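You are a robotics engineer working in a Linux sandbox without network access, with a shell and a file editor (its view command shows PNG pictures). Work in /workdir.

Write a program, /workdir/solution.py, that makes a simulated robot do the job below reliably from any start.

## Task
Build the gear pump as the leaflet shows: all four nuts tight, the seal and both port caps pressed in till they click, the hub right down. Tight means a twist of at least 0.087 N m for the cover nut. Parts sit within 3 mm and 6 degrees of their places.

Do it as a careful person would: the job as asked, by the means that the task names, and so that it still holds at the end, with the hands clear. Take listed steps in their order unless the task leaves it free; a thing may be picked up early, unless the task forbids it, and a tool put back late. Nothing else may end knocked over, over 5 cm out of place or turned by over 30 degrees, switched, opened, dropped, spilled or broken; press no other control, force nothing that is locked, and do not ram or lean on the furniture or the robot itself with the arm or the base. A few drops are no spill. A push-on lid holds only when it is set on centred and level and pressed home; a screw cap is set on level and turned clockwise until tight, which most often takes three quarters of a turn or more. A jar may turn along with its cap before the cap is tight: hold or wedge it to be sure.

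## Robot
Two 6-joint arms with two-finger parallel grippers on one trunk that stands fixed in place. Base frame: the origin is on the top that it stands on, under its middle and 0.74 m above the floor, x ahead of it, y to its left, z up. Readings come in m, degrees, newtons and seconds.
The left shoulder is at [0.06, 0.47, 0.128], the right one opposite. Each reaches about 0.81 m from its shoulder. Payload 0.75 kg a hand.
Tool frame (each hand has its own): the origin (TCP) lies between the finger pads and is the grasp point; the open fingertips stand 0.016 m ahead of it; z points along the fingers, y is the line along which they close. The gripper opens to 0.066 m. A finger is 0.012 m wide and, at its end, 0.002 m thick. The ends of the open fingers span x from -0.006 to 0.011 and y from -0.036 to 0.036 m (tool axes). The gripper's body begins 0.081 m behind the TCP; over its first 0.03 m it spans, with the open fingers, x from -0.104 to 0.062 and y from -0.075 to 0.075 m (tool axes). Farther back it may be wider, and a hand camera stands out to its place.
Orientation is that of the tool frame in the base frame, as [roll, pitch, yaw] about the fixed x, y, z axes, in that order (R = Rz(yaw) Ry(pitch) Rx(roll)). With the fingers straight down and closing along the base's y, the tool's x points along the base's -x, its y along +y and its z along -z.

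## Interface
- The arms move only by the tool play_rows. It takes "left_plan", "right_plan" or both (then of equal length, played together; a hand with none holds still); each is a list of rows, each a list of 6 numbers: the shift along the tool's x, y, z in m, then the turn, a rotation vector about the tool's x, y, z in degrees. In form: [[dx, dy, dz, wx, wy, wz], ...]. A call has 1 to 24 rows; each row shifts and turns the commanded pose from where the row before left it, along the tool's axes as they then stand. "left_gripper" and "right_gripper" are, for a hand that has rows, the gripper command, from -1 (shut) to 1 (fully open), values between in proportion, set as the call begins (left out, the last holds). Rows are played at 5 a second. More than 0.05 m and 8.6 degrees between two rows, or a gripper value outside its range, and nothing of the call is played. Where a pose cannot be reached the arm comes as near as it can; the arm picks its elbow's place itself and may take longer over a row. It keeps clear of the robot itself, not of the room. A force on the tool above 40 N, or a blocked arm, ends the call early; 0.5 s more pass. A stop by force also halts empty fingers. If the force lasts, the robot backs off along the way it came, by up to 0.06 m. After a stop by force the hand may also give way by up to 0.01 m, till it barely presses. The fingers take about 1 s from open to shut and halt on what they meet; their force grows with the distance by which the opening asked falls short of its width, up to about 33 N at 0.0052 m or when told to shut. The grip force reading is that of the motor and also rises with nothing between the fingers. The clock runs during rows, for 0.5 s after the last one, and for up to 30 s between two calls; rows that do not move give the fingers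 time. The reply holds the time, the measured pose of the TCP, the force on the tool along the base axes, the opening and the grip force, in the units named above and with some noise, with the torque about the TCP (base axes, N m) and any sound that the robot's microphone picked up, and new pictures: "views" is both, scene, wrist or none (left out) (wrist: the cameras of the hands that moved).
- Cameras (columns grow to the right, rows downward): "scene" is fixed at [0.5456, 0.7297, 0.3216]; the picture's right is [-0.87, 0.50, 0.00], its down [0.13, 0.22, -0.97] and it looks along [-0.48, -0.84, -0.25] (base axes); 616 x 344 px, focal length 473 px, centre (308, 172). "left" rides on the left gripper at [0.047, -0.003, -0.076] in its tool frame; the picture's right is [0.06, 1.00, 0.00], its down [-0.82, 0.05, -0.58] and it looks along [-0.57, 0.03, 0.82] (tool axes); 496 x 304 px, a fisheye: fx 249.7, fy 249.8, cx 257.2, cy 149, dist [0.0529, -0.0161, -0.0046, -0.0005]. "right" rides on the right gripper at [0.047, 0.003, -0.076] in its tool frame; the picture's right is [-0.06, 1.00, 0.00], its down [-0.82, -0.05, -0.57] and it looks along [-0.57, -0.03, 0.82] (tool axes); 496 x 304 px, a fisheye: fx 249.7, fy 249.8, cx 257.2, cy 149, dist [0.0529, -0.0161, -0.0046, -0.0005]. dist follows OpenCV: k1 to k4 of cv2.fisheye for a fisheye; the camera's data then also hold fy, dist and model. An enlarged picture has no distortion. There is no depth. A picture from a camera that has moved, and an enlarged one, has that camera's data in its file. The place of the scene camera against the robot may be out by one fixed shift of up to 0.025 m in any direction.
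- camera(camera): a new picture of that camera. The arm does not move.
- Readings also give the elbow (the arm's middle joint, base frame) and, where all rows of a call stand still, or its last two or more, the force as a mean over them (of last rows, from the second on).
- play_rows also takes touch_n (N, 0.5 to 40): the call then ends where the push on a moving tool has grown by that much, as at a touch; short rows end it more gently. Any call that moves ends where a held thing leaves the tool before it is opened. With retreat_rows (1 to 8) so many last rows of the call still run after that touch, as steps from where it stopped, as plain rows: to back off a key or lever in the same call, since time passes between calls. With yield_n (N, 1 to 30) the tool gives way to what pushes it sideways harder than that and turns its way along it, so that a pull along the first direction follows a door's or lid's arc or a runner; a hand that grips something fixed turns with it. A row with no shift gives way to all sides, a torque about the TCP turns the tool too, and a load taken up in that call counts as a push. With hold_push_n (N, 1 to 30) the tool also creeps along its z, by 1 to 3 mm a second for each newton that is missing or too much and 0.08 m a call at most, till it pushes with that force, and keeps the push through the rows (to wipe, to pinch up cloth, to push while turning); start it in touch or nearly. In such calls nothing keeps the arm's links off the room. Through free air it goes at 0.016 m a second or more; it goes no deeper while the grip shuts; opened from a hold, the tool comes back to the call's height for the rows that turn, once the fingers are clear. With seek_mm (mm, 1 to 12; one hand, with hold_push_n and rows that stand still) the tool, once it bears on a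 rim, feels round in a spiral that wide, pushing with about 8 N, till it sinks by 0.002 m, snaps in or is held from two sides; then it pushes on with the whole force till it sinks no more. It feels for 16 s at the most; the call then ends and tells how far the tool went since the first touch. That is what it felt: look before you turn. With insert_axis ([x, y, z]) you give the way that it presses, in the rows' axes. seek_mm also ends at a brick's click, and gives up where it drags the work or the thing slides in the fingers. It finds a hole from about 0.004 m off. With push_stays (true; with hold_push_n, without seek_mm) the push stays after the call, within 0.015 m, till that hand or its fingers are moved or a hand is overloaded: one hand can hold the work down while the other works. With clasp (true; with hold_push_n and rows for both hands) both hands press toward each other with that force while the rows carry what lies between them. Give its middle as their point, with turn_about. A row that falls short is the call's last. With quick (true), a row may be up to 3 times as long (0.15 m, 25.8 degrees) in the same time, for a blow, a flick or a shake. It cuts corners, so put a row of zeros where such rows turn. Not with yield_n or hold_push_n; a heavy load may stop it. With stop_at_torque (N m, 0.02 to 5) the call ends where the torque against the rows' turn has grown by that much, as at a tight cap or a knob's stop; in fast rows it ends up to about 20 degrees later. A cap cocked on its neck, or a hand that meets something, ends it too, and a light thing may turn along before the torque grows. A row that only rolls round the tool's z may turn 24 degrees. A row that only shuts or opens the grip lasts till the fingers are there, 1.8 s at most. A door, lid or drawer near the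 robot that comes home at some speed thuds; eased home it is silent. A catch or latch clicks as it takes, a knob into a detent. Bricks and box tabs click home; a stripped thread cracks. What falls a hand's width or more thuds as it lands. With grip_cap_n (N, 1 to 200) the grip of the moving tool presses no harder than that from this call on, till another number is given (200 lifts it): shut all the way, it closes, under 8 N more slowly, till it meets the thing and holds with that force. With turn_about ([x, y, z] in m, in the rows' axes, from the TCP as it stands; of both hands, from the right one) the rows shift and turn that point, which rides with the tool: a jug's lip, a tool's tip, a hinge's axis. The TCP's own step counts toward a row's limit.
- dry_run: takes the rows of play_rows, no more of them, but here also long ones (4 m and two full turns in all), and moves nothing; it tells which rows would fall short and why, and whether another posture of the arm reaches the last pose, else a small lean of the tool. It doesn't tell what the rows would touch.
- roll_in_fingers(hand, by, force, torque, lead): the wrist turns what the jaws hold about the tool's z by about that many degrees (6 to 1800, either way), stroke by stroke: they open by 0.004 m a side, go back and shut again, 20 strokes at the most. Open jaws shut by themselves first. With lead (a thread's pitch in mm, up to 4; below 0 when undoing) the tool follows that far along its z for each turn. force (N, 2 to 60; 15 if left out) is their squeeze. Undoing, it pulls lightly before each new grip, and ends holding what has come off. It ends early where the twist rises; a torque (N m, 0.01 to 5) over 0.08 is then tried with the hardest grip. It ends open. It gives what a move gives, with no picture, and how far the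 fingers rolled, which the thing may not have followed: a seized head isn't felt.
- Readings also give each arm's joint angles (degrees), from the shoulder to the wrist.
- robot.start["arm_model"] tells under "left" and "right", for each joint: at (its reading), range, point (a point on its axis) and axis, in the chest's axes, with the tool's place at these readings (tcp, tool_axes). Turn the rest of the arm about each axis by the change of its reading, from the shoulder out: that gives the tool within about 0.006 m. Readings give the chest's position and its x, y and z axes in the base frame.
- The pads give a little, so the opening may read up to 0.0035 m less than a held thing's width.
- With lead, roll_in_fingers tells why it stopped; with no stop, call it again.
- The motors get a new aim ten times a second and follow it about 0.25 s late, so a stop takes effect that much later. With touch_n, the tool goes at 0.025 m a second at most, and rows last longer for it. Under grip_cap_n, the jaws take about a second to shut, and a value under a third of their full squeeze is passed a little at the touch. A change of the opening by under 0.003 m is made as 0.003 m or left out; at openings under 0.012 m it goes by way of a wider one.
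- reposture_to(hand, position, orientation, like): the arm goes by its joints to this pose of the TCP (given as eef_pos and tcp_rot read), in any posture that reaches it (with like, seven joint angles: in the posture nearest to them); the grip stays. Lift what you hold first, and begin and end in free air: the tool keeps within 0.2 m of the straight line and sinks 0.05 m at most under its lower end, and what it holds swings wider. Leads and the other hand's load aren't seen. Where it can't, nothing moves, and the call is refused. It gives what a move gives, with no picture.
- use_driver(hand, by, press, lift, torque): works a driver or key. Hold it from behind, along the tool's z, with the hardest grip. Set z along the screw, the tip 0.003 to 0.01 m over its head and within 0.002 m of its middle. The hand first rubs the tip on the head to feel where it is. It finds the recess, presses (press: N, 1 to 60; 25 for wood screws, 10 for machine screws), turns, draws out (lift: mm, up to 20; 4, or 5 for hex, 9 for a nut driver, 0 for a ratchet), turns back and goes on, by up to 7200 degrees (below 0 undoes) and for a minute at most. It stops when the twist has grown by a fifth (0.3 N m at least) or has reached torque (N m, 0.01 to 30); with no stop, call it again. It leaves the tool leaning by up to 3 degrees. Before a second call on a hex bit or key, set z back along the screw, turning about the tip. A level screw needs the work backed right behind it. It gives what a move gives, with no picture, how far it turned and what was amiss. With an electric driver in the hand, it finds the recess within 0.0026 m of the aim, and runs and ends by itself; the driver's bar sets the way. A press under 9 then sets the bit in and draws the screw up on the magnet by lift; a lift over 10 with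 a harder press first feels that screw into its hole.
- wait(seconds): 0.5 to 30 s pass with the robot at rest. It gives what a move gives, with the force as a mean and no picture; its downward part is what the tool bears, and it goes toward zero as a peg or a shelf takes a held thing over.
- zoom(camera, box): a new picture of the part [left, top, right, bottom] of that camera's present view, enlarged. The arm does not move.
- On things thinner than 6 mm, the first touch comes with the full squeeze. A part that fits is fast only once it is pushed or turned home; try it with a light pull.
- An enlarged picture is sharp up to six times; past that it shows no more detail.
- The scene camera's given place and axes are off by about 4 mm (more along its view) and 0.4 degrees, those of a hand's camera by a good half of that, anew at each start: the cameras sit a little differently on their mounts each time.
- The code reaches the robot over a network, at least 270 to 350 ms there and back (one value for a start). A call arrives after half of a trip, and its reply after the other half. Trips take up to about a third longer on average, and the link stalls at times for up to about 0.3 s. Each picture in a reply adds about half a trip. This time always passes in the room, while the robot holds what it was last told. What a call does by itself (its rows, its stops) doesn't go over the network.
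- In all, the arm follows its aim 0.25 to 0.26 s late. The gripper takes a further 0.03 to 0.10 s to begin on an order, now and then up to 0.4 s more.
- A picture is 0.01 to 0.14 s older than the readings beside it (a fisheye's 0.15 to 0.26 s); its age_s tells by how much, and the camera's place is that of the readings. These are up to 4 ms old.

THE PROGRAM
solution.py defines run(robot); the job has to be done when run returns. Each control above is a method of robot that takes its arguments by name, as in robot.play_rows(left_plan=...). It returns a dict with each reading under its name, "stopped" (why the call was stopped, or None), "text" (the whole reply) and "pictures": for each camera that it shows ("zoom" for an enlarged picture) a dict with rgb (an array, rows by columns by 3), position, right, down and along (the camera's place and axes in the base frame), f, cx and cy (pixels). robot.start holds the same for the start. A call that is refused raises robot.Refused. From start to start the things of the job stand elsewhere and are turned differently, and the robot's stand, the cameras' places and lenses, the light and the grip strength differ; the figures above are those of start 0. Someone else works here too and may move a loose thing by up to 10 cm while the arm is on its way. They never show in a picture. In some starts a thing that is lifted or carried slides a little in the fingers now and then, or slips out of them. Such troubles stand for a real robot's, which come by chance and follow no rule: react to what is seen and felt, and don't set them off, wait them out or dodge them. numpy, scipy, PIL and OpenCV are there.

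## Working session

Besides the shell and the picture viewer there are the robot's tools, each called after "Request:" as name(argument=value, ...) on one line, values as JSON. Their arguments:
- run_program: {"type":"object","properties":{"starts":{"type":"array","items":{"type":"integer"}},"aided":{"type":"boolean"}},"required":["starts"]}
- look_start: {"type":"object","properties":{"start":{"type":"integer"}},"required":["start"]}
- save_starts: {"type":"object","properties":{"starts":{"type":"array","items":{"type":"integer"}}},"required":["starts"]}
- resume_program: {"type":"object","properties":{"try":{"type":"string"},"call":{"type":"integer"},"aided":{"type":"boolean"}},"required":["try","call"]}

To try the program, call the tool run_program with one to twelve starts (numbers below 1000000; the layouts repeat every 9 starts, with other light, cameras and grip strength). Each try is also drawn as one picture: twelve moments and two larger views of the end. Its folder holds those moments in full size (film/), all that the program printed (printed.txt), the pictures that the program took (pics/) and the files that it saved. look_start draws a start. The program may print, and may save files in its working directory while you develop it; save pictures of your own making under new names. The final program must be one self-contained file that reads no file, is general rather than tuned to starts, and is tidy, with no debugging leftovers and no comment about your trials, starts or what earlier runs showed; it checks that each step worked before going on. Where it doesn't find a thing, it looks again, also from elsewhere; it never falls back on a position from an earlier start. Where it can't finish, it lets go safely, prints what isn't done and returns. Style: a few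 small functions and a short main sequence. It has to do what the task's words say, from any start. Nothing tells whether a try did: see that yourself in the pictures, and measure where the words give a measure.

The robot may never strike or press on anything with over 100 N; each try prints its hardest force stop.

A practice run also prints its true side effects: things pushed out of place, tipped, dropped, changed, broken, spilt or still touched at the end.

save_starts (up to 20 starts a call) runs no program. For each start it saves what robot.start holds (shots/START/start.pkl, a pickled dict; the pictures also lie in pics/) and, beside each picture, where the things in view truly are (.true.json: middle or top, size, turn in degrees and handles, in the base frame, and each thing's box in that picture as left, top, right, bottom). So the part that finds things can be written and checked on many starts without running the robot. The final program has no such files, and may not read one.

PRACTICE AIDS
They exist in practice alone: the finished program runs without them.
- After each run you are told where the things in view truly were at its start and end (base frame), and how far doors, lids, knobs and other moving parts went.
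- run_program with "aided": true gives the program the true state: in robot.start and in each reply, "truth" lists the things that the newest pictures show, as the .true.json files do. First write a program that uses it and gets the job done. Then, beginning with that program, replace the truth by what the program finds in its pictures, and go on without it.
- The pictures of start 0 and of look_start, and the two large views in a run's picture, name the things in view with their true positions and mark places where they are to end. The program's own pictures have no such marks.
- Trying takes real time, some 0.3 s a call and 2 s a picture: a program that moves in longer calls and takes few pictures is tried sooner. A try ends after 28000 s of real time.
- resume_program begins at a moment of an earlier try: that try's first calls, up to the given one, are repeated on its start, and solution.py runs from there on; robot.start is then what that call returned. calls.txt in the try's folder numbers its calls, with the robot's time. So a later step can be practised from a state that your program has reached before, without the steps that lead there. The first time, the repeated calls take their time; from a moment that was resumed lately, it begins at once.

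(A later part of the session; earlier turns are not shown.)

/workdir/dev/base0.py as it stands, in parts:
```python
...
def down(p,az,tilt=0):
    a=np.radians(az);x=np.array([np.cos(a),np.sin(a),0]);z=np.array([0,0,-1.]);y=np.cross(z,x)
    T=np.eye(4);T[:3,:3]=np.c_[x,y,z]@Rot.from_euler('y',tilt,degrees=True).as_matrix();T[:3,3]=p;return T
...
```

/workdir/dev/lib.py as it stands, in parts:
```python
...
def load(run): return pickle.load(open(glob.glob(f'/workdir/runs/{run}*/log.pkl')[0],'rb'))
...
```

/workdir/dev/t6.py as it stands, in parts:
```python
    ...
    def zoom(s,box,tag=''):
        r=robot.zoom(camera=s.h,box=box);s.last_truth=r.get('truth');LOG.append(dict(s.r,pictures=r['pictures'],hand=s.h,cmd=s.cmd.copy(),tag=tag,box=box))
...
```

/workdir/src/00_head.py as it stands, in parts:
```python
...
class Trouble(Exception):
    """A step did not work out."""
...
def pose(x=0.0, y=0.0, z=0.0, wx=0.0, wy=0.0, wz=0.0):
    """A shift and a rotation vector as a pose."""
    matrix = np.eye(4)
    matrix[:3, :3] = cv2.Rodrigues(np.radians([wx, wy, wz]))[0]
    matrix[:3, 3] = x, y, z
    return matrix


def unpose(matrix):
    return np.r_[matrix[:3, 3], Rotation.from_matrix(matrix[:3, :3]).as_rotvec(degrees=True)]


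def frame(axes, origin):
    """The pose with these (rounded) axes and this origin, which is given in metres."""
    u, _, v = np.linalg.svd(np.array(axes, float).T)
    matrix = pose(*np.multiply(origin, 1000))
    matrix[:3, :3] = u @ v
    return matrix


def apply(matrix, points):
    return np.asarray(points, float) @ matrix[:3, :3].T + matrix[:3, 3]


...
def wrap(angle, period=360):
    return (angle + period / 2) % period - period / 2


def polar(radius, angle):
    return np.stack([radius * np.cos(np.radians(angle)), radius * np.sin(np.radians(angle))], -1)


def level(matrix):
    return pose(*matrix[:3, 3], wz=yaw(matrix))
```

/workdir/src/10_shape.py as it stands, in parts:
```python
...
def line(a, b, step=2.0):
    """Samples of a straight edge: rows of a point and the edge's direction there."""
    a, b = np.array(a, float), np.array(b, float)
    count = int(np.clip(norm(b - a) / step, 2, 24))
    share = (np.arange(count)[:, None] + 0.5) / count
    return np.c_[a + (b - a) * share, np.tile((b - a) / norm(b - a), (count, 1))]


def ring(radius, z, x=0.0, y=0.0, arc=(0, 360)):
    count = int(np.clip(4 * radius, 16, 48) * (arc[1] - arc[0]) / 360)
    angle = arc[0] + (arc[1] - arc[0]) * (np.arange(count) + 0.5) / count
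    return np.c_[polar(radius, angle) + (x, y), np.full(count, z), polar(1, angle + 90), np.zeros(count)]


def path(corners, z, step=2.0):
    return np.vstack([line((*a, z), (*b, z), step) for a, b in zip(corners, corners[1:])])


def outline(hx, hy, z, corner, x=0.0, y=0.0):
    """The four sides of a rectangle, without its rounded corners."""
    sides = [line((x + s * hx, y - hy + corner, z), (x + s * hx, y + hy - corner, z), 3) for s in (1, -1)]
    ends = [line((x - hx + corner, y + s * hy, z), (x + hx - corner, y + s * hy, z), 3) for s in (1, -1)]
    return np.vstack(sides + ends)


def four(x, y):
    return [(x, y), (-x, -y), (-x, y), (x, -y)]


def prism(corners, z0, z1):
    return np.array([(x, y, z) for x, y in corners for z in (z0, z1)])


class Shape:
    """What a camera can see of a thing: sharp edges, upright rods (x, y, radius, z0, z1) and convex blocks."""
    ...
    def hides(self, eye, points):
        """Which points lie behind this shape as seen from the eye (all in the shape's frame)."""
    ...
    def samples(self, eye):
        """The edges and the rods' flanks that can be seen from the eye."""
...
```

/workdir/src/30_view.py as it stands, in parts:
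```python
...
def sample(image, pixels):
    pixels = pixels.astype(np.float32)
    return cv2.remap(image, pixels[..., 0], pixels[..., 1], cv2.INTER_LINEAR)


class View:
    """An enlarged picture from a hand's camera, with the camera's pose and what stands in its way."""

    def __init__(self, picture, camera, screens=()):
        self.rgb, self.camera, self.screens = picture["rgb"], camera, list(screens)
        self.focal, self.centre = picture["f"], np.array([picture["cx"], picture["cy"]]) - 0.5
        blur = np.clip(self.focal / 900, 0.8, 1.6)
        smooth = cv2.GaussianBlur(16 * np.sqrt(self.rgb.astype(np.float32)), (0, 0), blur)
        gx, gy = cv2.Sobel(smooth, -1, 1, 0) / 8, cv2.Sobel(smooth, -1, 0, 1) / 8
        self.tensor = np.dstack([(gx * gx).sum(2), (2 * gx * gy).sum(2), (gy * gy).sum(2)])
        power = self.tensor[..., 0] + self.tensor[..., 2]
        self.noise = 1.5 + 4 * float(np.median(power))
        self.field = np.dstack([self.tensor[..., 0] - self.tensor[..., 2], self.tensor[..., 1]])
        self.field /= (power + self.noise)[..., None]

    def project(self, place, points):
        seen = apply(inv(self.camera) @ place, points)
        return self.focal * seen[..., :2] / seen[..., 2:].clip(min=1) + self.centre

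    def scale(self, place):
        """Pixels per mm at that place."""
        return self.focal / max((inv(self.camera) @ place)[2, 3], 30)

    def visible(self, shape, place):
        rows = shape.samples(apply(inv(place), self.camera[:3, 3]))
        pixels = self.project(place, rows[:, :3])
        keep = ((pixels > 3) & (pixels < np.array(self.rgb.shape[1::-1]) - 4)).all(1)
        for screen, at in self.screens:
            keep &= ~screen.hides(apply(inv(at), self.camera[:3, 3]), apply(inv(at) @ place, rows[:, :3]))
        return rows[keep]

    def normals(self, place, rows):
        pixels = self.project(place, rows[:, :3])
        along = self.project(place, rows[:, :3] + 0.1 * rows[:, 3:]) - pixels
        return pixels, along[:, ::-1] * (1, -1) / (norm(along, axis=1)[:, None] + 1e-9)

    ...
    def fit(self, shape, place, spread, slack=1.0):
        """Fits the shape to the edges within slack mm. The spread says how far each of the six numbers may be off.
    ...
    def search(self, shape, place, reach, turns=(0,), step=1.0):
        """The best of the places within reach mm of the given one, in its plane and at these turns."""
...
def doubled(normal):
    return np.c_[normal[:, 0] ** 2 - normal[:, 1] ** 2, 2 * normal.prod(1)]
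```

View /workdir/pics/a.png

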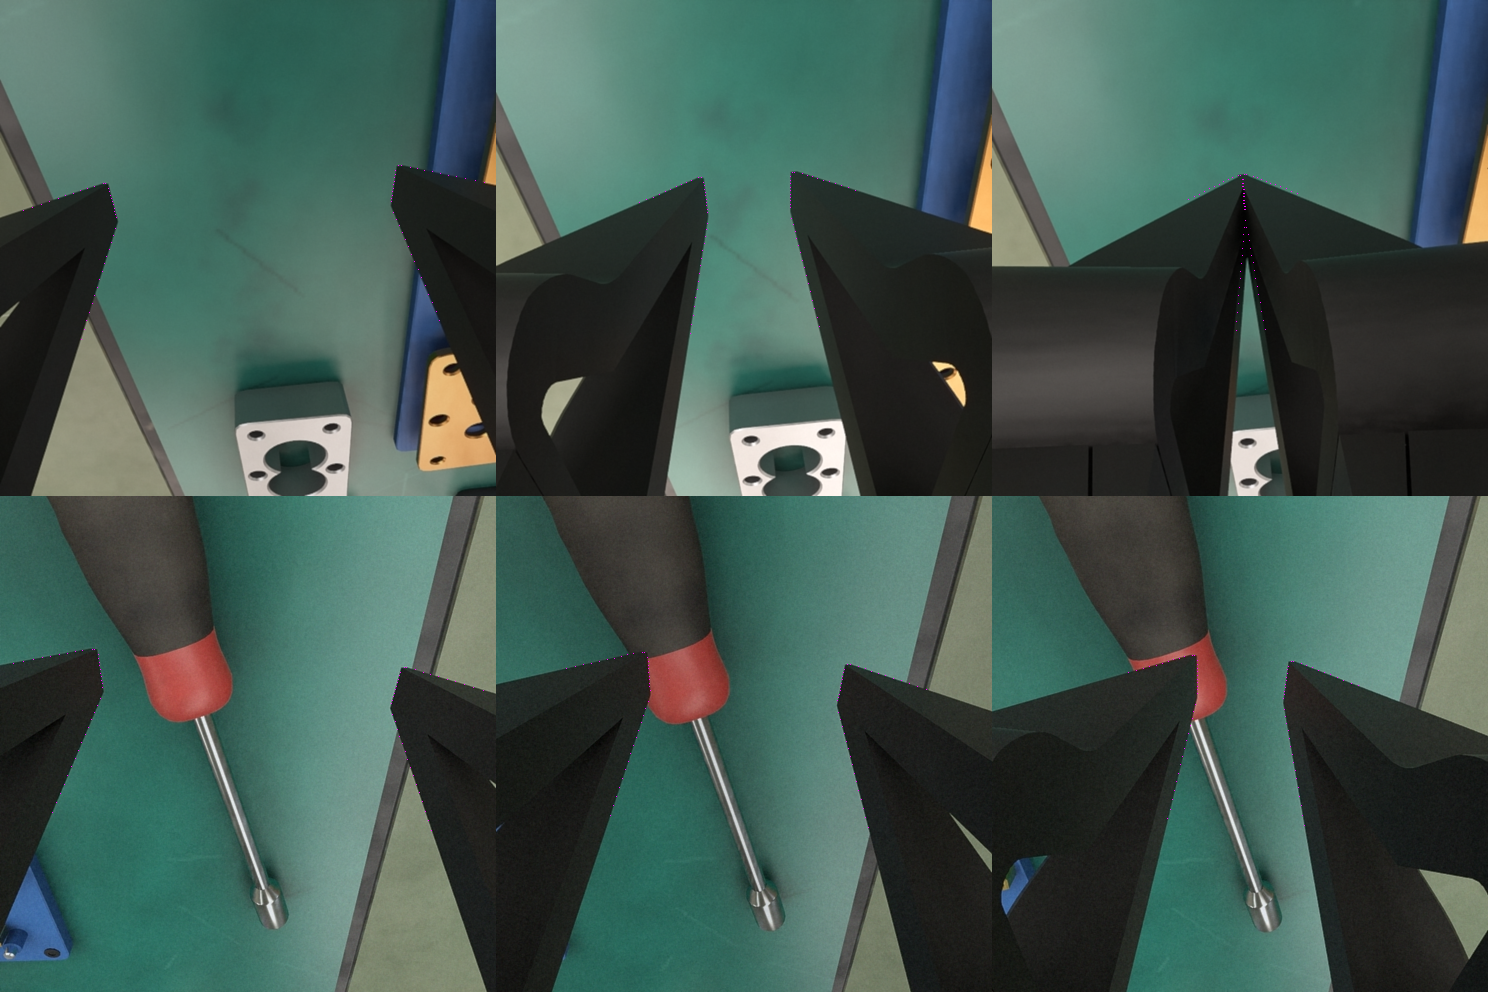

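```bash
cd /workdir/src; cat > 20_parts.py <<'E'
# ---------------------------------------------------------------- the things of the job

STUDS = four(18, 37)
DOWEL_X, GEAR_Y, PORT_X, PORT_Y = 20.5, 13.4, 14.1, 12.7
STUD_TOP = 63.0


def slab(height, holes, period=180):
    """One layer of the pump. The holes' dark edges lie at the foot of their chamfers."""
    edges = [outline(28, 47, height - 0.5, 7)] + [ring(3.4, height - 0.8, x, y) for x, y in STUDS]
    return Shape(edges + holes, blocks=[prism(four(28, 47), 0, height - 1)], period=period)


def dowel_holes(z):
    return [ring(4.25, z, x) for x in (DOWEL_X, -DOWEL_X)]


def teeth(z):
    return [line((*polar(10.2, a + s * 7.5), z - 0.5), (*polar(14.6, a + s * 1.8), z - 0.5), 1.4)
            for a in range(0, 360, 30) for s in (1, -1)]


def jaws(z):
    flanks = [line((*polar(8.1, a + s * 20), z), (*polar(14.5, a + s * 22), z), 1)
              for a in (90, 210, 330) for s in (1, -1)]
    return flanks + [path(polar(8.1, np.array([a - 20, a + 20])), z, 1) for a in (90, 210, 330)]


def tray(hx, hy, height):
    screws = [ring(4.05, height, s * (hx - 7.8), -s * (hy - 7.6)) for s in (1, -1)]
    return Shape([outline(hx, hy, height, 6)] + screws, period=180)


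def cap(radius):
    return Shape([ring(radius, 16), ring(radius, 6.3)], [(0, 0, radius, 6.3, 16)], period=0)


def fingers(opening):
    """The outline of the fingers as the hand's camera sees it, in the tool's frame."""
    def corners(side, up):
        inner, outer = opening / 2 - 0.12 + 0.105 * up, opening / 2 + 1.43 + 0.458 * up
        return np.array([(x, side * y, 16 - up) for x in (-2.66 - 0.372 * up, 7.32 + 0.194 * up) for y in (inner, outer)])
    edges, blocks = [], []
    for side in (1, -1):
        tip, waist, root = corners(side, 0), corners(side, 25), corners(side, 75)
        edges += [line(tip[0], tip[2], 0.8), line(tip[0], waist[0]), line(tip[3], waist[3])]
        blocks.append(np.vstack([tip, root, root + (0, side * 30, 0)]))
    return Shape(edges), Shape(edges, blocks=blocks)


FIXTURE = Shape(
    [outline(46.04, 64.53, -20.9, 7)]
    + [outline(7.7, 3.66, -11.64, 1, x, y) for x, y in four(10.42, 51.47)]
    + [outline(3.66, 7.7, -11.64, 1, x, y) for x, y in four(32.48, 29.43)]
    + [ring(3.97, 0, x) for x in (DOWEL_X, -DOWEL_X)] + [ring(6.08, 0, 0, y) for y in (GEAR_Y, -GEAR_Y)]
    + [ring(1.87, STUD_TOP, x, y) for x, y in STUDS],
    [(x, y, 2.86, 0, STUD_TOP - 1) for x, y in STUDS], [prism(four(28, 47), -20, -0.5)], period=180)
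FIXTURE_Z = 27.0

PLATE = slab(4, dowel_holes(3.2) + [ring(6.3, 3.2, 0, y) for y in (GEAR_Y, -GEAR_Y)])
CASE = slab(20, dowel_holes(19.2) + [ring(15.6, 19.1, 0, s * GEAR_Y, (90 * s - 142, 90 * s + 142)) for s in (1, -1)])
COVER = slab(20, [ring(r, 20, -PORT_X, PORT_Y) for r in (7.3, 9.5)] + [ring(r, 20, PORT_X, PORT_Y) for r in (8.3, 10.5)]
             + [ring(11.3, 19.5, 0, -GEAR_Y)], period=360)
DOWEL = Shape([ring(3.2, 48), ring(4, 47.2)], [(0, 0, 4, 1, 47)], period=0)
IDLER = Shape(teeth(34) + [ring(4.9, 46), ring(6, 44.9)], [(0, 0, 6, 34, 45)], period=30)
DRIVE = Shape(teeth(34) + [ring(5, 80.3, arc=(145, 395)), line((-3, 4, 80.3), (3, 4, 80.3), 1), ring(6, 66.3)],
              [(0, 0, 6, 34, 66), (0, 0, 5, 67, 80)])
WASHER = Shape([ring(8.5, 2.6), ring(3.2, 2.6)], period=0)
NUT = Shape([path(polar(5.7, np.arange(30, 391, 60)), 8.4, 1), ring(3.1, 8.6)], period=60)
RED_CAP, BLUE_CAP = cap(7.8), cap(8.9)
SEAL = Shape([ring(11, 15.2), ring(6.3, 15.3)], [(0, 0, 11, 6, 15)], period=0)
HUB = Shape([ring(14.8, 15), ring(5.15, 14.7), line((-2.5, 4, 13.7), (2.5, 4, 13.7), 0.6)] + jaws(21.7))

GEAR_TRAY, NUT_TRAY, CAP_TRAY = tray(51.5, 94.4, 18), tray(41.8, 93.9, 8), tray(20.1, 52.4, 14)
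SLOTS = {
    GEAR_TRAY: [(DOWEL, pose(-24.5, -32.25, 4)), (DOWEL, pose(-24.5, 32.25, 4)), (DRIVE, pose(24.5, -64.5, 4)),
                (IDLER, pose(24.5, 0, 4)), (SEAL, pose(24.5, 64.5, 12))],
    NUT_TRAY: [(WASHER, pose(-22, y, 16)) for y in (-69, -23, 23, 69)],
    CAP_TRAY: [(RED_CAP, pose(0, -25.6, 9.2)), (BLUE_CAP, pose(0, 24.6, 9.2))],
}
PEGS = [(22, y) for y in (-69, -23, 23, 69)]


E
python3 - <<'E'
s=open('30_view.py').read()
s=s.replace('''class View:''','''def gradients(rgb, blur):
    """The colour gradient's tensor, the level of its noise, and the edges' directions as doubled angles."""
    smooth = cv2.GaussianBlur(16 * np.sqrt(rgb.astype(np.float32)), (0, 0), blur)
    gx, gy = cv2.Sobel(smooth, -1, 1, 0) / 8, cv2.Sobel(smooth, -1, 0, 1) / 8
    xx, xy, yy = (gx * gx).sum(2), (2 * gx * gy).sum(2), (gy * gy).sum(2)
    noise = 1.5 + 4 * float(np.median(xx + yy))
    return np.dstack([xx, xy, yy]), noise, np.dstack([xx - yy, xy]) / (xx + yy + noise)[..., None]


class View:''')
a=s.index('        blur = np.clip(self.focal');b=s.index('    def project')
s=s[:a]+'        self.tensor, self.noise, self.field = gradients(self.rgb, np.clip(self.focal / 900, 0.8, 1.6))\n\n'+s[b:]
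a=s.index('    def visible');b=s.index('    def normals')
s=s[:a]+'''    def shows(self, place, points):
        pixels = self.project(place, points)
        keep = ((pixels > 3) & (pixels < np.array(self.rgb.shape[1::-1]) - 4)).all(1)
        for screen, at in self.screens:
            keep[keep] = ~screen.hides(apply(inv(at), self.camera[:3, 3]), apply(inv(at) @ place, points[keep]))
        return keep

    def visible(self, shape, place):
        rows = shape.samples(apply(inv(place), self.camera[:3, 3]))
        return rows[self.shows(place, rows[:, :3])]

'''+s[b:]
s+='''def sweep(views, shape, height, centre, reach, count=3):
    """The likeliest places of an upright shape at that height within reach of the centre, by its largest flat face."""
    cell = np.clip(shape.radius / 20, 0.35, 2.0)
    levels = shape.edges[:, 2]
    face = levels[(abs(levels[:, None] - levels) < 1.6).dot(norm(shape.edges[:, :2], axis=1) ** 2).argmax()]
    rows = shape.edges[abs(levels - face) < 1.6]
    ticks = np.arange(-reach - shape.radius, reach + shape.radius, cell)
    grid = np.dstack([*np.meshgrid(ticks + centre[0], ticks + centre[1]), np.full((len(ticks),) * 2, height + face)])
    total, weights = 0, 1e-9
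    for view in views:
        shown = view.shows(np.eye(4), grid.reshape(-1, 3)).reshape(grid.shape[:2])
        weight = cv2.erode(shown.astype(np.float32), np.ones((5, 5))) / norm(grid - view.camera[:3, 3], axis=2) ** 4 * 1e10
        smooth = cv2.GaussianBlur(view.rgb, (0, 0), max(0.4 * cell * view.scale(pose(*centre[:2], height)), 0.3))
        total = total + gradients(sample(smooth, view.project(np.eye(4), grid)), 0.7)[2] * weight[..., None]
        weights = weights + weight
    field = cv2.GaussianBlur((total / weights[..., None]).astype(np.float32), (0, 0), 0.8)
    half = int(shape.radius / cell) + 2
    best, turns = np.full(grid.shape[:2], -1.0), np.zeros(grid.shape[:2])
    for turn in np.arange(0, max(shape.period, 1), 4):
        kernel = np.zeros((2 * half + 1, 2 * half + 1, 2), np.float32)
        spots = np.rint(apply(pose(wz=turn), rows[:, :3]) / cell).astype(int) + half
        np.add.at(kernel, (spots[:, 1], spots[:, 0]), doubled(apply(pose(wz=turn + 90), rows[:, 3:])) / len(rows))
        score = sum(cv2.filter2D(field[..., k], -1, kernel[..., k], borderType=cv2.BORDER_CONSTANT) for k in (0, 1))
        turns[score > best] = turn
        best = np.maximum(best, score)
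    found = []
    for _ in range(count):
        spot = np.unravel_index(best.argmax(), best.shape)
        found.append((best[spot], pose(*grid[spot][:2], height, wz=turns[spot])))
        best[norm(grid - grid[spot], axis=2) < 0.6 * shape.radius] = -1
    return found


'''
open('30_view.py','w').write(s)
E
cat > 40_arm.py <<'E'
# ---------------------------------------------------------------- moving

TIP = 16.0
OPEN = 66.0
SAFE_Z = 120.0
STIFFNESS = np.array([0.75, 5.3, 4.3, 0.2, 1.2, 0.2])
USUAL_LAG = np.array([[-0.4, -1.5, -0.7, 0.0, -0.25, -0.3], [0.4, -0.25, 0.15, 0.4, 0.15, 0.3]])


def downward(x, y, z, azimuth):
    """The tool pointing down with its fingertips at that point and its x axis at that azimuth."""
    return pose(x, y, z + TIP, wz=azimuth) @ pose(wx=180)


class Arm:
    """One arm. Its readings are corrected by a calibration, and its commands allow for the joints' lag."""

    def __init__(self, robot, side):
        self.robot, self.side = robot, side
        self.sign = 1 if side == "left" else -1
        start, used = robot.start, [0, 1, 3, 4, 5, 6]
        model, chest = start["arm_model"][side], frame(start["chest axes"], start["chest position"])
        self.q = self.rest = np.array(model["at"])[used]
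        self.limits = np.array(model["range"])[used]
        self.pivots = apply(chest, np.array(model["point"])[used] * 1000)
        self.axes = np.array(model["axis"])[used] @ chest[:3, :3].T
        self.axes /= norm(self.axes, axis=1)[:, None]
        self.rest_tool = chest @ frame(model["tool_axes"], model["tcp"])
        self.lens = {key: value for key, value in start["pictures"][side].items() if key != "rgb"}
        self.given_mount = self.mount = inv(self.rest_tool) @ camera_of(self.lens)
        self.offset, self.lift = np.zeros(6), 0.0
        self.lag = USUAL_LAG.copy()
        self.sightings, self.places = [], {}
        self.read(start)
        self.aim = self.q

    def forward(self, q):
        """The tool's pose at these joint angles, and its change with each of them."""
        chain, axes, pivots = np.eye(4), [], []
        for axis, pivot, angle in zip(self.axes, self.pivots, q - self.rest):
            axes.append(chain[:3, :3] @ axis)
            pivots.append(apply(chain, pivot))
            chain = chain @ pose(*pivot, *axis * angle) @ pose(*-pivot)
        tool = chain @ self.rest_tool
        return tool, np.vstack([np.radians(np.cross(axes, tool[:3, 3] - pivots)).T, np.transpose(axes)])

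    def inverse(self, tool, q):
        q = np.array(q, float)
        for _ in range(40):
            now, slopes = self.forward(q)
            step = np.linalg.lstsq(slopes, np.r_[tool[:3, 3] - now[:3, 3], unpose(tool @ inv(now))[3:]], rcond=1e-4)[0]
            q += step / max(1, abs(step).max() / 25)
            if abs(step).max() < 1e-3:
                break
        q[5] = wrap(q[5])
        return q

    def joints_for(self, tool):
        return self.inverse(pose(z=-self.lift) @ tool, self.q + self.offset) - self.offset

    def true_pose(self, q):
        return pose(z=self.lift) @ self.forward(q + self.offset)[0]

    @property
    def tool(self):
        return self.true_pose(self.q)

    def read(self, reply):
        self.reply = reply
        turn = Rotation.from_euler("xyz", reply[f"{self.side}_tcp_rot"], degrees=True).as_matrix()
        angles = np.array(reply[f"{self.side}_joint angles"])[[0, 1, 3, 4, 5, 6]]
        self.q = self.inverse(frame(turn.T, reply[f"{self.side}_eef_pos"]), angles)
        self.opening = 1000 * reply[f"{self.side}_gripper_width"]

    def resync(self):
        """Makes the robot's own command a known one again, where the tool now is."""
        self.aim = self.q + self.lag.mean(0)
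        tool = self.forward(self.aim)[0]
        self.read(self.robot.reposture_to(
            hand=self.side, position=(tool[:3, 3] / 1000).tolist(), like=np.insert(self.aim, 2, 0).tolist(),
            orientation=Rotation.from_matrix(tool[:3, :3]).as_euler("xyz", degrees=True).tolist()))

    def play(self, aims, opening=None, **options):
        """Plays one row to each of these commanded joint angles."""
        if opening is not None:
            options[f"{self.side}_gripper"] = float(np.clip(2 * opening / OPEN - 1, -1, 1))
        for first in range(0, len(aims), 24):
            tools = [self.forward(q)[0] for q in [self.aim, *aims[first:first + 24]]]
            rows = [(unpose(inv(a) @ b) / [1000, 1000, 1000, 1, 1, 1]).tolist() for a, b in zip(tools, tools[1:])]
            self.read(self.robot.play_rows(**{f"{self.side}_plan": rows}, **options))
            self.aim = aims[first:first + 24][-1]
            if self.reply["stopped"]:
                reason = self.reply["stopped"]
                self.resync()
                raise Trouble(f"the {self.side} arm was stopped: {reason}")

    def grip(self, opening, **options):
        self.play([self.aim], opening, **options)

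    def course(self, start, end, pace):
        """Joint angles from start to end that keep the tool on a straight line, easing in and out."""
        a, b = self.forward(start)[0], self.forward(end)[0]
        roll = pose(wz=end[5] - start[5])
        span = max(norm(b[:3, 3] - a[:3, 3]) / pace, norm(unpose(inv(a @ roll) @ b)[3:] + unpose(roll)[3:]) / 6,
                   abs(end - start).max() / 6)
        count = int(np.ceil(1.35 * span)) + 1
        time = np.arange(1, count + 1) / count
        aims = []
        for share in time - 0.3 * np.sin(2 * np.pi * time) / (2 * np.pi):
            q = start + share * (end - start)
            tool = self.forward(q)[0]
            tool[:3, 3] = a[:3, 3] + share * (b[:3, 3] - a[:3, 3])
            aims.append(self.inverse(tool, q))
        return aims

    def move(self, *tools, pace=30.0, push=0.0, opening=None, free=True):
        """Goes through these poses at pace mm a row, and at the last presses down with push newtons."""
        goals = [self.joints_for(tool) for tool in tools]
        goal, before = goals[-1], self.q
        change = goal - (goals[-2] if len(goals) > 1 else before)
        moving, way = abs(change) > 0.02, (change > 0).astype(int)
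        aim = goal + np.where(moving, self.lag[way, range(6)], self.aim - before)
        aim -= np.degrees(push * self.forward(goal)[1][2]) / 1000 / STIFFNESS
        stops = [self.aim] + [q + self.lag.mean(0) for q in goals[:-1]] + [aim]
        self.play([q for a, b in zip(stops, stops[1:]) for q in self.course(a, b, pace)] + [aim], opening)
        if free and not push:
            surprise = moving * (self.aim - self.q - self.lag[way, range(6)])
            self.lag[way, range(6)] += surprise
            self.lag[1 - way, range(6)] += surprise * (abs(goal - before).max() > 5)

    def settle(self, tool, reach=TIP, tolerance=0.35):
        """Corrects the pose till the point that lies reach mm along the tool is in its place."""
        for _ in range(6):
            miss = apply(self.tool, (0, 0, reach)) - apply(tool, (0, 0, reach))
            if norm(miss * (1, 1, 0.5)) < tolerance and norm(unpose(inv(tool) @ self.tool)[3:]) < 0.7:
                break
            self.move(tool, pace=3)

    def travel(self, tool, hang=0.0, opening=None):
        """Goes up, across in front of the trunk and down. What the hand holds hangs that far below the fingertips."""
        height = SAFE_Z + TIP + hang
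        here, there = [pose(z=max(height - end[2, 3], 0)) @ end for end in (self.tool, tool)]
        stops = [here] if here[2, 3] > self.tool[2, 3] + 1 else []
        back, front = sorted((here, there), key=lambda end: end[0, 3])
        if back[0, 3] < 100 and front[0, 3] - back[0, 3] > 40:
            stops.append(pose(x=0.8 * (front[0, 3] - back[0, 3])) @ back)
        if there[2, 3] > tool[2, 3] + 1:
            stops.append(there)
        self.move(*stops, tool, opening=opening)

    def look(self, place, radius, screens=()):
        """An enlarged picture of what lies within radius mm of that place."""
        seen = inv(self.tool @ self.mount) @ place[:, 3]
        half = min(radius / seen[2], 0.7)
        corners = np.array([seen[:2] / seen[2] + np.multiply(side, half) for side in four(1, 1)])
        lens = self.lens
        matrix = np.array([[lens["f"], 0, lens["cx"]], [0, lens["fy"], lens["cy"]], [0, 0, 1]])
        pixels = cv2.fisheye.distortPoints(corners[None], matrix, np.array(lens["dist"], float))[0]
        low, high = np.sort(pixels, 0)[1].clip(0, (470, 280)), np.sort(pixels, 0)[2].clip(24, (496, 304))
        picture = self.robot.zoom(camera=self.side, box=[int(v) for v in (*low, *high)])["pictures"]["zoom"]
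        self.q = self.inverse(camera_of(picture) @ inv(self.given_mount), self.q)
        view = View(picture, self.tool @ self.mount, [(fingers(self.opening)[1], self.tool), *screens])
        view.q = self.q
        return view

    def note(self, view, shape, place, information):
        """Keeps a sighting of a fixed thing (of the fingers, if the shape is None) and calibrates anew."""
        variance = inv(information + 1e-4 * np.eye(6)) + np.diag(np.square([0.15, 0.15, 0.2, 0.08, 0.08, 0.08]))
        self.sightings.append((view.q, shape, inv(view.camera) @ place, np.linalg.cholesky(inv(variance)).T))
        if shape:
            self.places.setdefault(shape, level(place))
        self.calibrate()

    def calibrate(self):
        """Finds the joints' offsets, the camera's mount and the fixed things' places that explain all sightings."""
        things = list(self.places)
        heights = [FIXTURE_Z if shape is FIXTURE else 0 for shape in things]

        def misfit(x):
            self.offset, self.mount, self.lift = x[:6], self.given_mount @ pose(*x[6:12]), x[12]
            spots = x[13:].reshape(-1, 4)
            self.places = {shape: pose(*spot[:3], wz=spot[3]) for shape, spot in zip(things, spots)}
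            rows = [x[:13] / np.repeat([3, 2.5, 0.3, 4], [6, 3, 3, 1]), (spots[:, 2] - heights) / 0.7]
            for q, shape, seen, weight in self.sightings:
                expected = inv(self.true_pose(q)) @ self.places[shape] if shape else np.eye(4)
                rows.append(weight @ unpose(inv(self.mount @ seen) @ expected))
            return np.concatenate(rows)

        guess = [self.offset, unpose(inv(self.given_mount) @ self.mount), [self.lift]]
        guess += [[*place[:3, 3], yaw(place)] for place in self.places.values()]
        self.misfit = misfit(least_squares(misfit, np.concatenate(guess), loss="soft_l1", f_scale=2, max_nfev=8).x)


def camera_of(picture):
    return frame([picture["right"], picture["down"], picture["along"]], picture["position"])


E
cd ..; python3 - <<'E'
import pickle,numpy as np
for s in range(9):
    r=pickle.load(open(f'shots/{s}/start.pkl','rb'))
    print(s,r['left_eef_pos'],r['left_tcp_rot'],r['right_eef_pos'],r['right_tcp_rot'],r['chest position'])
print(r['arm_model']['left']);print({k:(v.tolist() if hasattr(v,'tolist') else v) for k,v in r['pictures']['left'].items() if k!='rgb'})
E
grep -n reposture dev/t*.py | head -3
```

```text
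0 [0.2925, 0.342, 0.3186] [179.4, -0.9, 179.9] [0.3946, -0.4699, 0.2022] [-179.9, -1.1, -179.6] [-0.0, 0.0, 0.128]
1 [0.3275, 0.4796, 0.3442] [-179.8, -1.0, -179.9] [0.3947, -0.4693, 0.2025] [179.9, -1.0, -179.7] [-0.0001, 0.0, 0.1279]
2 [0.3084, 0.4313, 0.2753] [179.7, -1.0, -180.0] [0.3944, -0.4695, 0.2021] [-179.9, -1.1, -179.5] [0.0001, -0.0001, 0.128]
3 [0.2911, 0.3017, 0.3279] [179.3, -0.8, 179.9] [0.3948, -0.4696, 0.2021] [-180.0, -1.1, -179.6] [-0.0001, -0.0001, 0.1278]
4 [0.3432, 0.3656, 0.2626] [179.6, -1.0, 180.0] [0.3946, -0.4702, 0.2023] [180.0, -1.1, 179.7] [-0.0, -0.0001, 0.128]
5 [0.2955, 0.3314, 0.3334] [179.5, -0.8, 179.9] [0.3947, -0.47, 0.2022] [-179.9, -1.1, -179.8] [0.0, 0.0001, 0.1281]
6 [0.369, 0.4123, 0.3063] [180.0, -1.0, -179.9] [0.3948, -0.47, 0.2024] [-179.9, -1.0, 179.7] [-0.0001, 0.0, 0.1281]
7 [0.3432, 0.4661, 0.2475] [179.9, -0.9, 179.9] [0.3946, -0.4702, 0.202] [-179.9, -1.1, 179.9] [0.0, -0.0, 0.128]
8 [0.3567, 0.3705, 0.2914] [179.7, -1.0, 179.9] [0.395, -0.4704, 0.2024] [-179.9, -1.1, -179.6] [-0.0001, -0.0001, 0.1281]
{'at': [18.54, -6.99, 0.0, 85.79, 0.02, 102.34, 18.44], 'range': [[-175.0, 175.0], [-104.0, 70.0], [0.0, 0.0], [2.0, 178.0], [-175.0, 175.0], [-105.0, 126.0], [-175.0, 175.0]], 'point': [[0.06, 0.47, -0.048], [0.06, 0.47, 0.0], [0.06, 0.47, 0.0], [0.0814, 0.4628, 0.3051], [0.2674, 0.4004, 0.3439], [0.3605, 0.3692, 0.3633], [0.3585, 0.3698, 0.2586]], 'axis': [[0.0, 0.0, -1.0], [0.318, 0.9481, 0.0], [0.0, 0.0, 0.0], [0.318, 0.9481, 0.0], [-0.93, 0.312, -0.1942], [0.3181, 0.9481, -0.0004], [0.0189, -0.0059, 0.9998]], 'slides': [False, False, False, False, False, False, False], 'tcp': [0.3567, 0.3704, 0.1636], 'tool_axes': [[-0.9998, 0.0011, 0.0182], [0.0012, 1.0, 0.0059], [-0.0181, 0.0059, -0.9998]]}
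{'position': [0.3109, 0.367, 0.3679], 'right': [-0.059, 0.9983, 0.0075], 'down': [0.8278, 0.0447, 0.5594], 'along': [0.558, 0.0392, -0.8289], 'f': 249.7, 'cx': 257.2, 'cy': 149.0, 'fy': 249.8, 'dist': [0.0529, -0.0161, -0.0046, -0.0005], 'model': 'fisheye', 'age_s': 0.241}
dev/t7.py:12:        r=robot.reposture_to(hand='left',position=[0.31,0.32,0.15],orientation=[180,0,-120]);print(r['text'])
dev/t7.py:15:        r=robot.reposture_to(hand='left',position=[0.31,0.32,0.155],orientation=[180,0,60],like=A.r['left_joint angles']);print(r['text'])
dev/t7.py:17:        r=robot.reposture_to(hand='left',position=[0.31,0.32,0.157],orientation=[180,0,60],like=A.r['left_joint angles'])
```

```bash
cd /workdir/src; python3 - <<'E'
s=open('40_arm.py').read()
a=s.index("        roll = pose(wz=end[5]");b=s.index("        count = int(np.ceil(1.35")
s=s[:a]+"        turn = max(norm(unpose(inv(a) @ b)[3:]), abs(end[5] - start[5]) + abs(end[0] - start[0]))\n        span = max(norm(b[:3, 3] - a[:3, 3]) / pace, turn / 8)\n"+s[b:]
s=s.replace('''        view = View(picture, self.tool @ self.mount, [(fingers(self.opening)[1], self.tool), *screens])
        view.q = self.q
        return view
''','''        return self.update(View(picture, self.q, fingers(self.opening)[1], screens))

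    def update(self, view):
        """Places a view's camera by the present calibration."""
        view.tool = self.true_pose(view.q)
        view.camera = view.tool @ self.mount
        return view
''')
open('40_arm.py','w').write(s)
s=open('30_view.py').read()
s=s.replace('''    def __init__(self, picture, camera, screens=()):
        self.rgb, self.camera, self.screens = picture["rgb"], camera, list(screens)
''','''    def __init__(self, picture, q, hand, screens):
        self.rgb, self.q, self.hand, self.screens = picture["rgb"], q, hand, list(screens)
        self.tool = self.camera = np.eye(4)
''').replace("for screen, at in self.screens:","for screen, at in [(self.hand, self.tool), *self.screens]:")
open('30_view.py','w').write(s)
s=open('20_parts.py').read()
s=s.replace('''        blocks.append(np.vstack([tip, root, root + (0, side * 30, 0)]))''','''        blocks.append(np.vstack([tip, root, root + (0, side * 30, 0)]))''')
open('20_parts.py','w').write(s)
E
cat > 50_survey.py <<'E'
# ---------------------------------------------------------------- finding the fixed things

LOOSE = [6, 6, 6, 4, 4, 4]
CLOSE = [2, 2, 2, 1, 1, 2]
SURVEYS = [[(140, 330), (140, 170), (140, 30)], [(250, 280), (250, 120), (230, -30), (60, 240)]]


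def overview(arm, spots):
    """Pictures of this arm's half of the bench from high up."""
    views = []
    for x, y in spots:
        arm.travel(downward(x, arm.sign * y, 220, 90 * arm.sign), opening=OPEN)
        views.append(arm.look(pose(x, arm.sign * (y - 50)), 230))
    return views


def find_fingers(arm, views):
    for view in views:
        shape, bare = fingers(arm.opening)[0], view.hand
        arm.update(view).hand = shape
        place, information = view.fit(shape, view.tool, [4, 4, 4, 0.2, 0.2, 0.2], 4)
        if view.support(shape, place) > 0.75:
            arm.note(view, None, place, information)
        view.hand = bare
    return any(shape is None for _, shape, _, _ in arm.sightings)


def best_fit(view, shape, guesses, spread, reach):
    """Searches round each guess, and gives the support, place and information of the best fit."""
    fits = []
    for guess in guesses:
        turns = (-6, -3, 0, 3, 6) if shape.period else (0,)
        step = max(reach / 12, 0.4)
        place, information = view.fit(shape, view.search(shape, guess, reach, turns, step), spread, 2 * step)
        fits.append((view.support(shape, place), place, information))
    return max(fits, key=lambda fit: fit[0])


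def find_fixture(arm, views):
    """Finds the fixture with the arm still uncalibrated, and calibrates on it from close by."""
    fits = []
    for view in views:
        guesses = [place for _, place in sweep([view], FIXTURE, FIXTURE_Z, view.tool[:2, 3], 200, 2)]
        fits.append((*best_fit(view, FIXTURE, guesses, [9, 9, 12, 5, 5, 5], 15), view))
    support, place, information, view = max(fits, key=lambda fit: fit[0])
    if support < 0.5:
        return False
    place = place @ pose(wz=wrap(yaw(place), 180) - yaw(place))
    arm.note(view, FIXTURE, *view.fit(FIXTURE, place, LOOSE))
    for turn in (-50, 50, 0):
        x, y = arm.places[FIXTURE][:2, 3]
        arm.move(downward(x, y, SAFE_Z, 90 * arm.sign + turn))
        view = arm.look(arm.places[FIXTURE], 90)
        support, place, information = best_fit(view, FIXTURE, [arm.places[FIXTURE]], LOOSE, 10)
        if support > 0.5:
            arm.note(view, FIXTURE, place, information)
    return True


def find_tray(arm, tray_shape, guesses):
    """Looks at each guess from close by, and keeps the tray's place if it is there with its contents."""
    for guess in guesses:
        arm.travel(downward(guess[0, 3], guess[1, 3] + 10 * arm.sign, SAFE_Z + 0.3 * tray_shape.radius, 90 * arm.sign))
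        view = arm.look(guess, tray_shape.radius + 25)
        support, place, _ = best_fit(view, tray_shape, [guess], LOOSE, 10)
        contents, place = max(((np.mean([view.support(shape, way @ slot) for shape, slot in SLOTS[tray_shape]]), way)
                               for way in (place, place @ pose(wz=180))), key=lambda pair: pair[0])
        if support > 0.5 and contents > 0.2:
            arm.note(view, tray_shape, *view.fit(tray_shape, place, CLOSE))
            return view
    return None


E
cat > ../dev/harness.py <<'E'
# ---------------------------------------------------------------- dev harness
import pickle as _pk, time as _tm, traceback as _tb, base64 as _b64, zlib as _zl
np.set_printoptions(precision=2,suppress=True,linewidth=200)
LOG=[];EV=[];TXT=[]
def say(*a): TXT.append(' '.join(str(np.round(x,2)) if isinstance(x,(float,np.ndarray,np.floating)) else str(x) for x in a))
def sname(s): return next((k for k,v in globals().items() if v is s and k.isupper()),'fingers' if s is not None else 'None')
class Spy:
    def __init__(s,r): s._r=r;s.start=r.start;s.Refused=r.Refused;s.n=0;s.clock=r.start.get('clock',0)
    def __getattr__(s,k):
        def f(**kw):
            s.n+=1
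            try: r=getattr(s._r,k)(**kw)
            except s.Refused as e: say('REFUSED',k,e);LOG.append(dict(call=k,kw=kw,n=s.n,refused=str(e)));raise
            LOG.append(dict(call=k,kw=kw,n=s.n,r=r));s.clock=r.get('clock',s.clock)
            if k not in('zoom','camera','dry_run'):
                ex=[l for l in r['text'].split('\n') if not l.startswith(('clock','left_','right_','chest','left joints','right joints'))]
                if ex: say('   #',s.n,k,' | '.join(ex)[:400])
            return r
        return f
def _wrap(cls,name,after):
    f=getattr(cls,name)
    def g(self,*a,**k):
        r=f(self,*a,**k);after(self,r,*a,**k);return r
    setattr(cls,name,g)
def _moved(arm,r,*tools,**k):
    T=tools[-1];e=apply(arm.tool,(0,0,16))-apply(T,(0,0,16));R=arm.reply;h=arm.side
    say(f'  {arm.robot.n} t{arm.robot.clock} {h[0]} mv',np.round(apply(T,(0,0,16)),1),'err',np.round(e,1),np.round(unpose(arm.tool@inv(T))[3:],1),'F',R[h+'_force'],'w',round(arm.opening,1),{a:b for a,b in k.items() if a in('push',)} or '')
    EV.append(dict(ev='move',n=arm.robot.n,side=h,goal=arm.joints_for(T),q=arm.q,aim=arm.aim,lag=arm.lag.copy(),k=k,T=T,tool=arm.tool))
def _looked(arm,v,*a,**k): v.n=arm.robot.n;say(f'  {v.n} look f{v.focal:.0f}')
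def _fitted(v,r,shape,place,spread,slack=1.0):
    if sname(shape)=='fingers': return
    EV.append(dict(ev='fit',n=v.n,shape=sname(shape),guess=place,place=r[0],spread=spread,slack=slack,camera=v.camera,tool=v.tool,opening=getattr(v,'opening',66),screens=[(sname(s),p) for s,p in v.screens]))
    say(f'    fit@{v.n}',sname(shape),np.round(unpose(r[0]),1),'d',np.round(unpose(inv(place)@r[0]),1),'sup',v.support(shape,r[0]))
def _noted(arm,r,*a): say('    cal',arm.offset,unpose(inv(arm.given_mount)@arm.mount),float(arm.lift),'last',np.round(arm.misfit[-6:],1),'rms',float(arm.misfit.std()))
_wrap(Arm,'move',_moved);_wrap(Arm,'look',_looked);_wrap(View,'fit',_fitted);_wrap(Arm,'note',_noted)
_l0=Arm.look
def _l1(arm,*a,**k):
    v=_l0(arm,*a,**k);v.opening=arm.opening;return v
Arm.look=_l1
def dump():
    _pk.dump(dict(log=LOG,ev=EV,start=SPY.start),open('log.pkl','wb'));open('trace.txt','w').write('\n'.join(TXT)+'\n')
def run(robot):
    global SPY
    SPY=Spy(robot);t=_tm.time()
    try: main(SPY)
    except Exception: print(_tb.format_exc()[-900:]);say(_tb.format_exc())
    finally: print('calls',SPY.n,'clock',SPY.clock,'real',round(_tm.time()-t));dump()
E
cat > ../build.sh <<'E'
#!/bin/bash
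# build.sh [test.py] : dev build (with harness); build.sh final : clean build
cd /workdir
if [ "$1" = final ]; then cat src/[0-9]*.py > solution.py; else
cat src/[0-9]*.py | sed 's/^def run(robot)/def main(robot)/' > solution.py; cat dev/harness.py "$@" >> solution.py; fi
python3 -m py_compile solution.py && wc -l solution.py
E
chmod +x ../build.sh; cat > ../dev/u1.py <<'E'
def main(robot):
    rng=np.random.default_rng(1)
    for side in('right','left'):
        arm=Arm(robot,side);arm.resync()
        views=overview(arm,SURVEYS[0])
        print(side,find_fingers(arm,views),find_fixture(arm,views))
        for tr in SLOTS:
            c=sweep([arm.update(v) for v in views],tr,0,(130,arm.sign*190),230,2);say(sname(tr),[(round(s,2),unpose(p)[[0,1,5]].round()) for s,p in c])
            if c[0][0]>0.35 and c[0][1][1,3]*arm.sign>-40: find_tray(arm,tr,[c[0][1]])
        say({sname(k):unpose(v) for k,v in arm.places.items()})
        for i in range(5):
            p=[(122,20),(60,230*arm.sign),(250,100*arm.sign),(140,50),(170,280*arm.sign)][i]
            say('SERVO',i)
            arm.move(downward(*p,140,90*arm.sign));arm.move(downward(p[0]+1,p[1]-1,125,90*arm.sign),pace=8);arm.settle(downward(p[0]+1,p[1]-1,125,90*arm.sign))
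            arm.move(downward(p[0]+1,p[1]-1,118,90*arm.sign),pace=3);arm.move(downward(p[0]+1,p[1]-1,105,90*arm.sign),pace=4)
            arm.settle(downward(p[0]+2,p[1]-2,105,90*arm.sign));arm.move(downward(*p,140,90*arm.sign))
        arm.travel(downward(300,430*arm.sign,200,90*arm.sign))
E
cd ..; ./build.sh dev/u1.py
```

```text
696 solution.py
```

Request:
run_program(starts=[1])

```text
start 1: the program ran to its end; ended at 418 s after 201 calls; force stops 0; side effects: none; picture: runs/011_start1/film.png
truly, at the start (base frame, m): drive gear middle [0.069, -0.275, 0.045], turned 90.0 degrees; idler gear middle [0.069, -0.21, 0.027], turned 90.0 degrees; dowel pin middle [0.02, -0.242, 0.028], turned 90.0 degrees; wear plate middle [0.174, -0.298, 0.018], turned 89.0 degrees; dowel pin middle [0.02, -0.178, 0.028], turned 90.0 degrees; wear plate middle [0.169, -0.169, 0.018], turned 88.0 degrees; thick washer middle [0.123, 0.171, 0.018], turned 90.0 degrees; thick washer middle [0.123, 0.217, 0.018], turned 90.0 degrees; thick washer middle [0.123, 0.263, 0.018], turned 90.0 degrees; thick washer middle [0.123, 0.309, 0.018], turned 90.0 degrees; gear case middle [0.29, -0.146, 0.01], turned 102.0 degrees; front cover middle [-0.026, 0.144, 0.01], turned 88.0 degrees; coupling hub middle [0.079, 0.271, 0.011], turned 116.0 degrees; cover nut middle [0.139, 0.173, 0.013], turned 98.0 degrees; cover nut middle [0.167, 0.217, 0.021], turned 90.0 degrees; cover nut middle [0.158, 0.243, 0.013], turned 88.0 degrees
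truly, at the end (base frame, m): drive gear middle [0.069, -0.275, 0.045], turned 90.0 degrees; idler gear middle [0.069, -0.21, 0.027], turned 90.0 degrees; dowel pin middle [0.02, -0.242, 0.028], turned 90.0 degrees; wear plate middle [0.174, -0.298, 0.018], turned 89.0 degrees; dowel pin middle [0.02, -0.178, 0.028], turned 90.0 degrees; wear plate middle [0.169, -0.169, 0.018], turned 88.0 degrees; thick washer middle [0.123, 0.171, 0.018], turned 90.0 degrees; thick washer middle [0.123, 0.217, 0.018], turned 90.0 degrees; thick washer middle [0.123, 0.263, 0.018], turned 90.0 degrees; thick washer middle [0.123, 0.309, 0.018], turned 90.0 degrees; gear case middle [0.29, -0.146, 0.01], turned 102.0 degrees; front cover middle [-0.026, 0.144, 0.01], turned 88.0 degrees; coupling hub middle [0.079, 0.271, 0.011], turned 116.0 degrees; cover nut middle [0.139, 0.173, 0.013], turned 98.0 degrees; cover nut middle [0.167, 0.217, 0.021], turned 90.0 degrees; cover nut middle [0.158, 0.243, 0.013], turned 88.0 degrees
right True True
left True True
calls 201 clock 417.4 real 226
```

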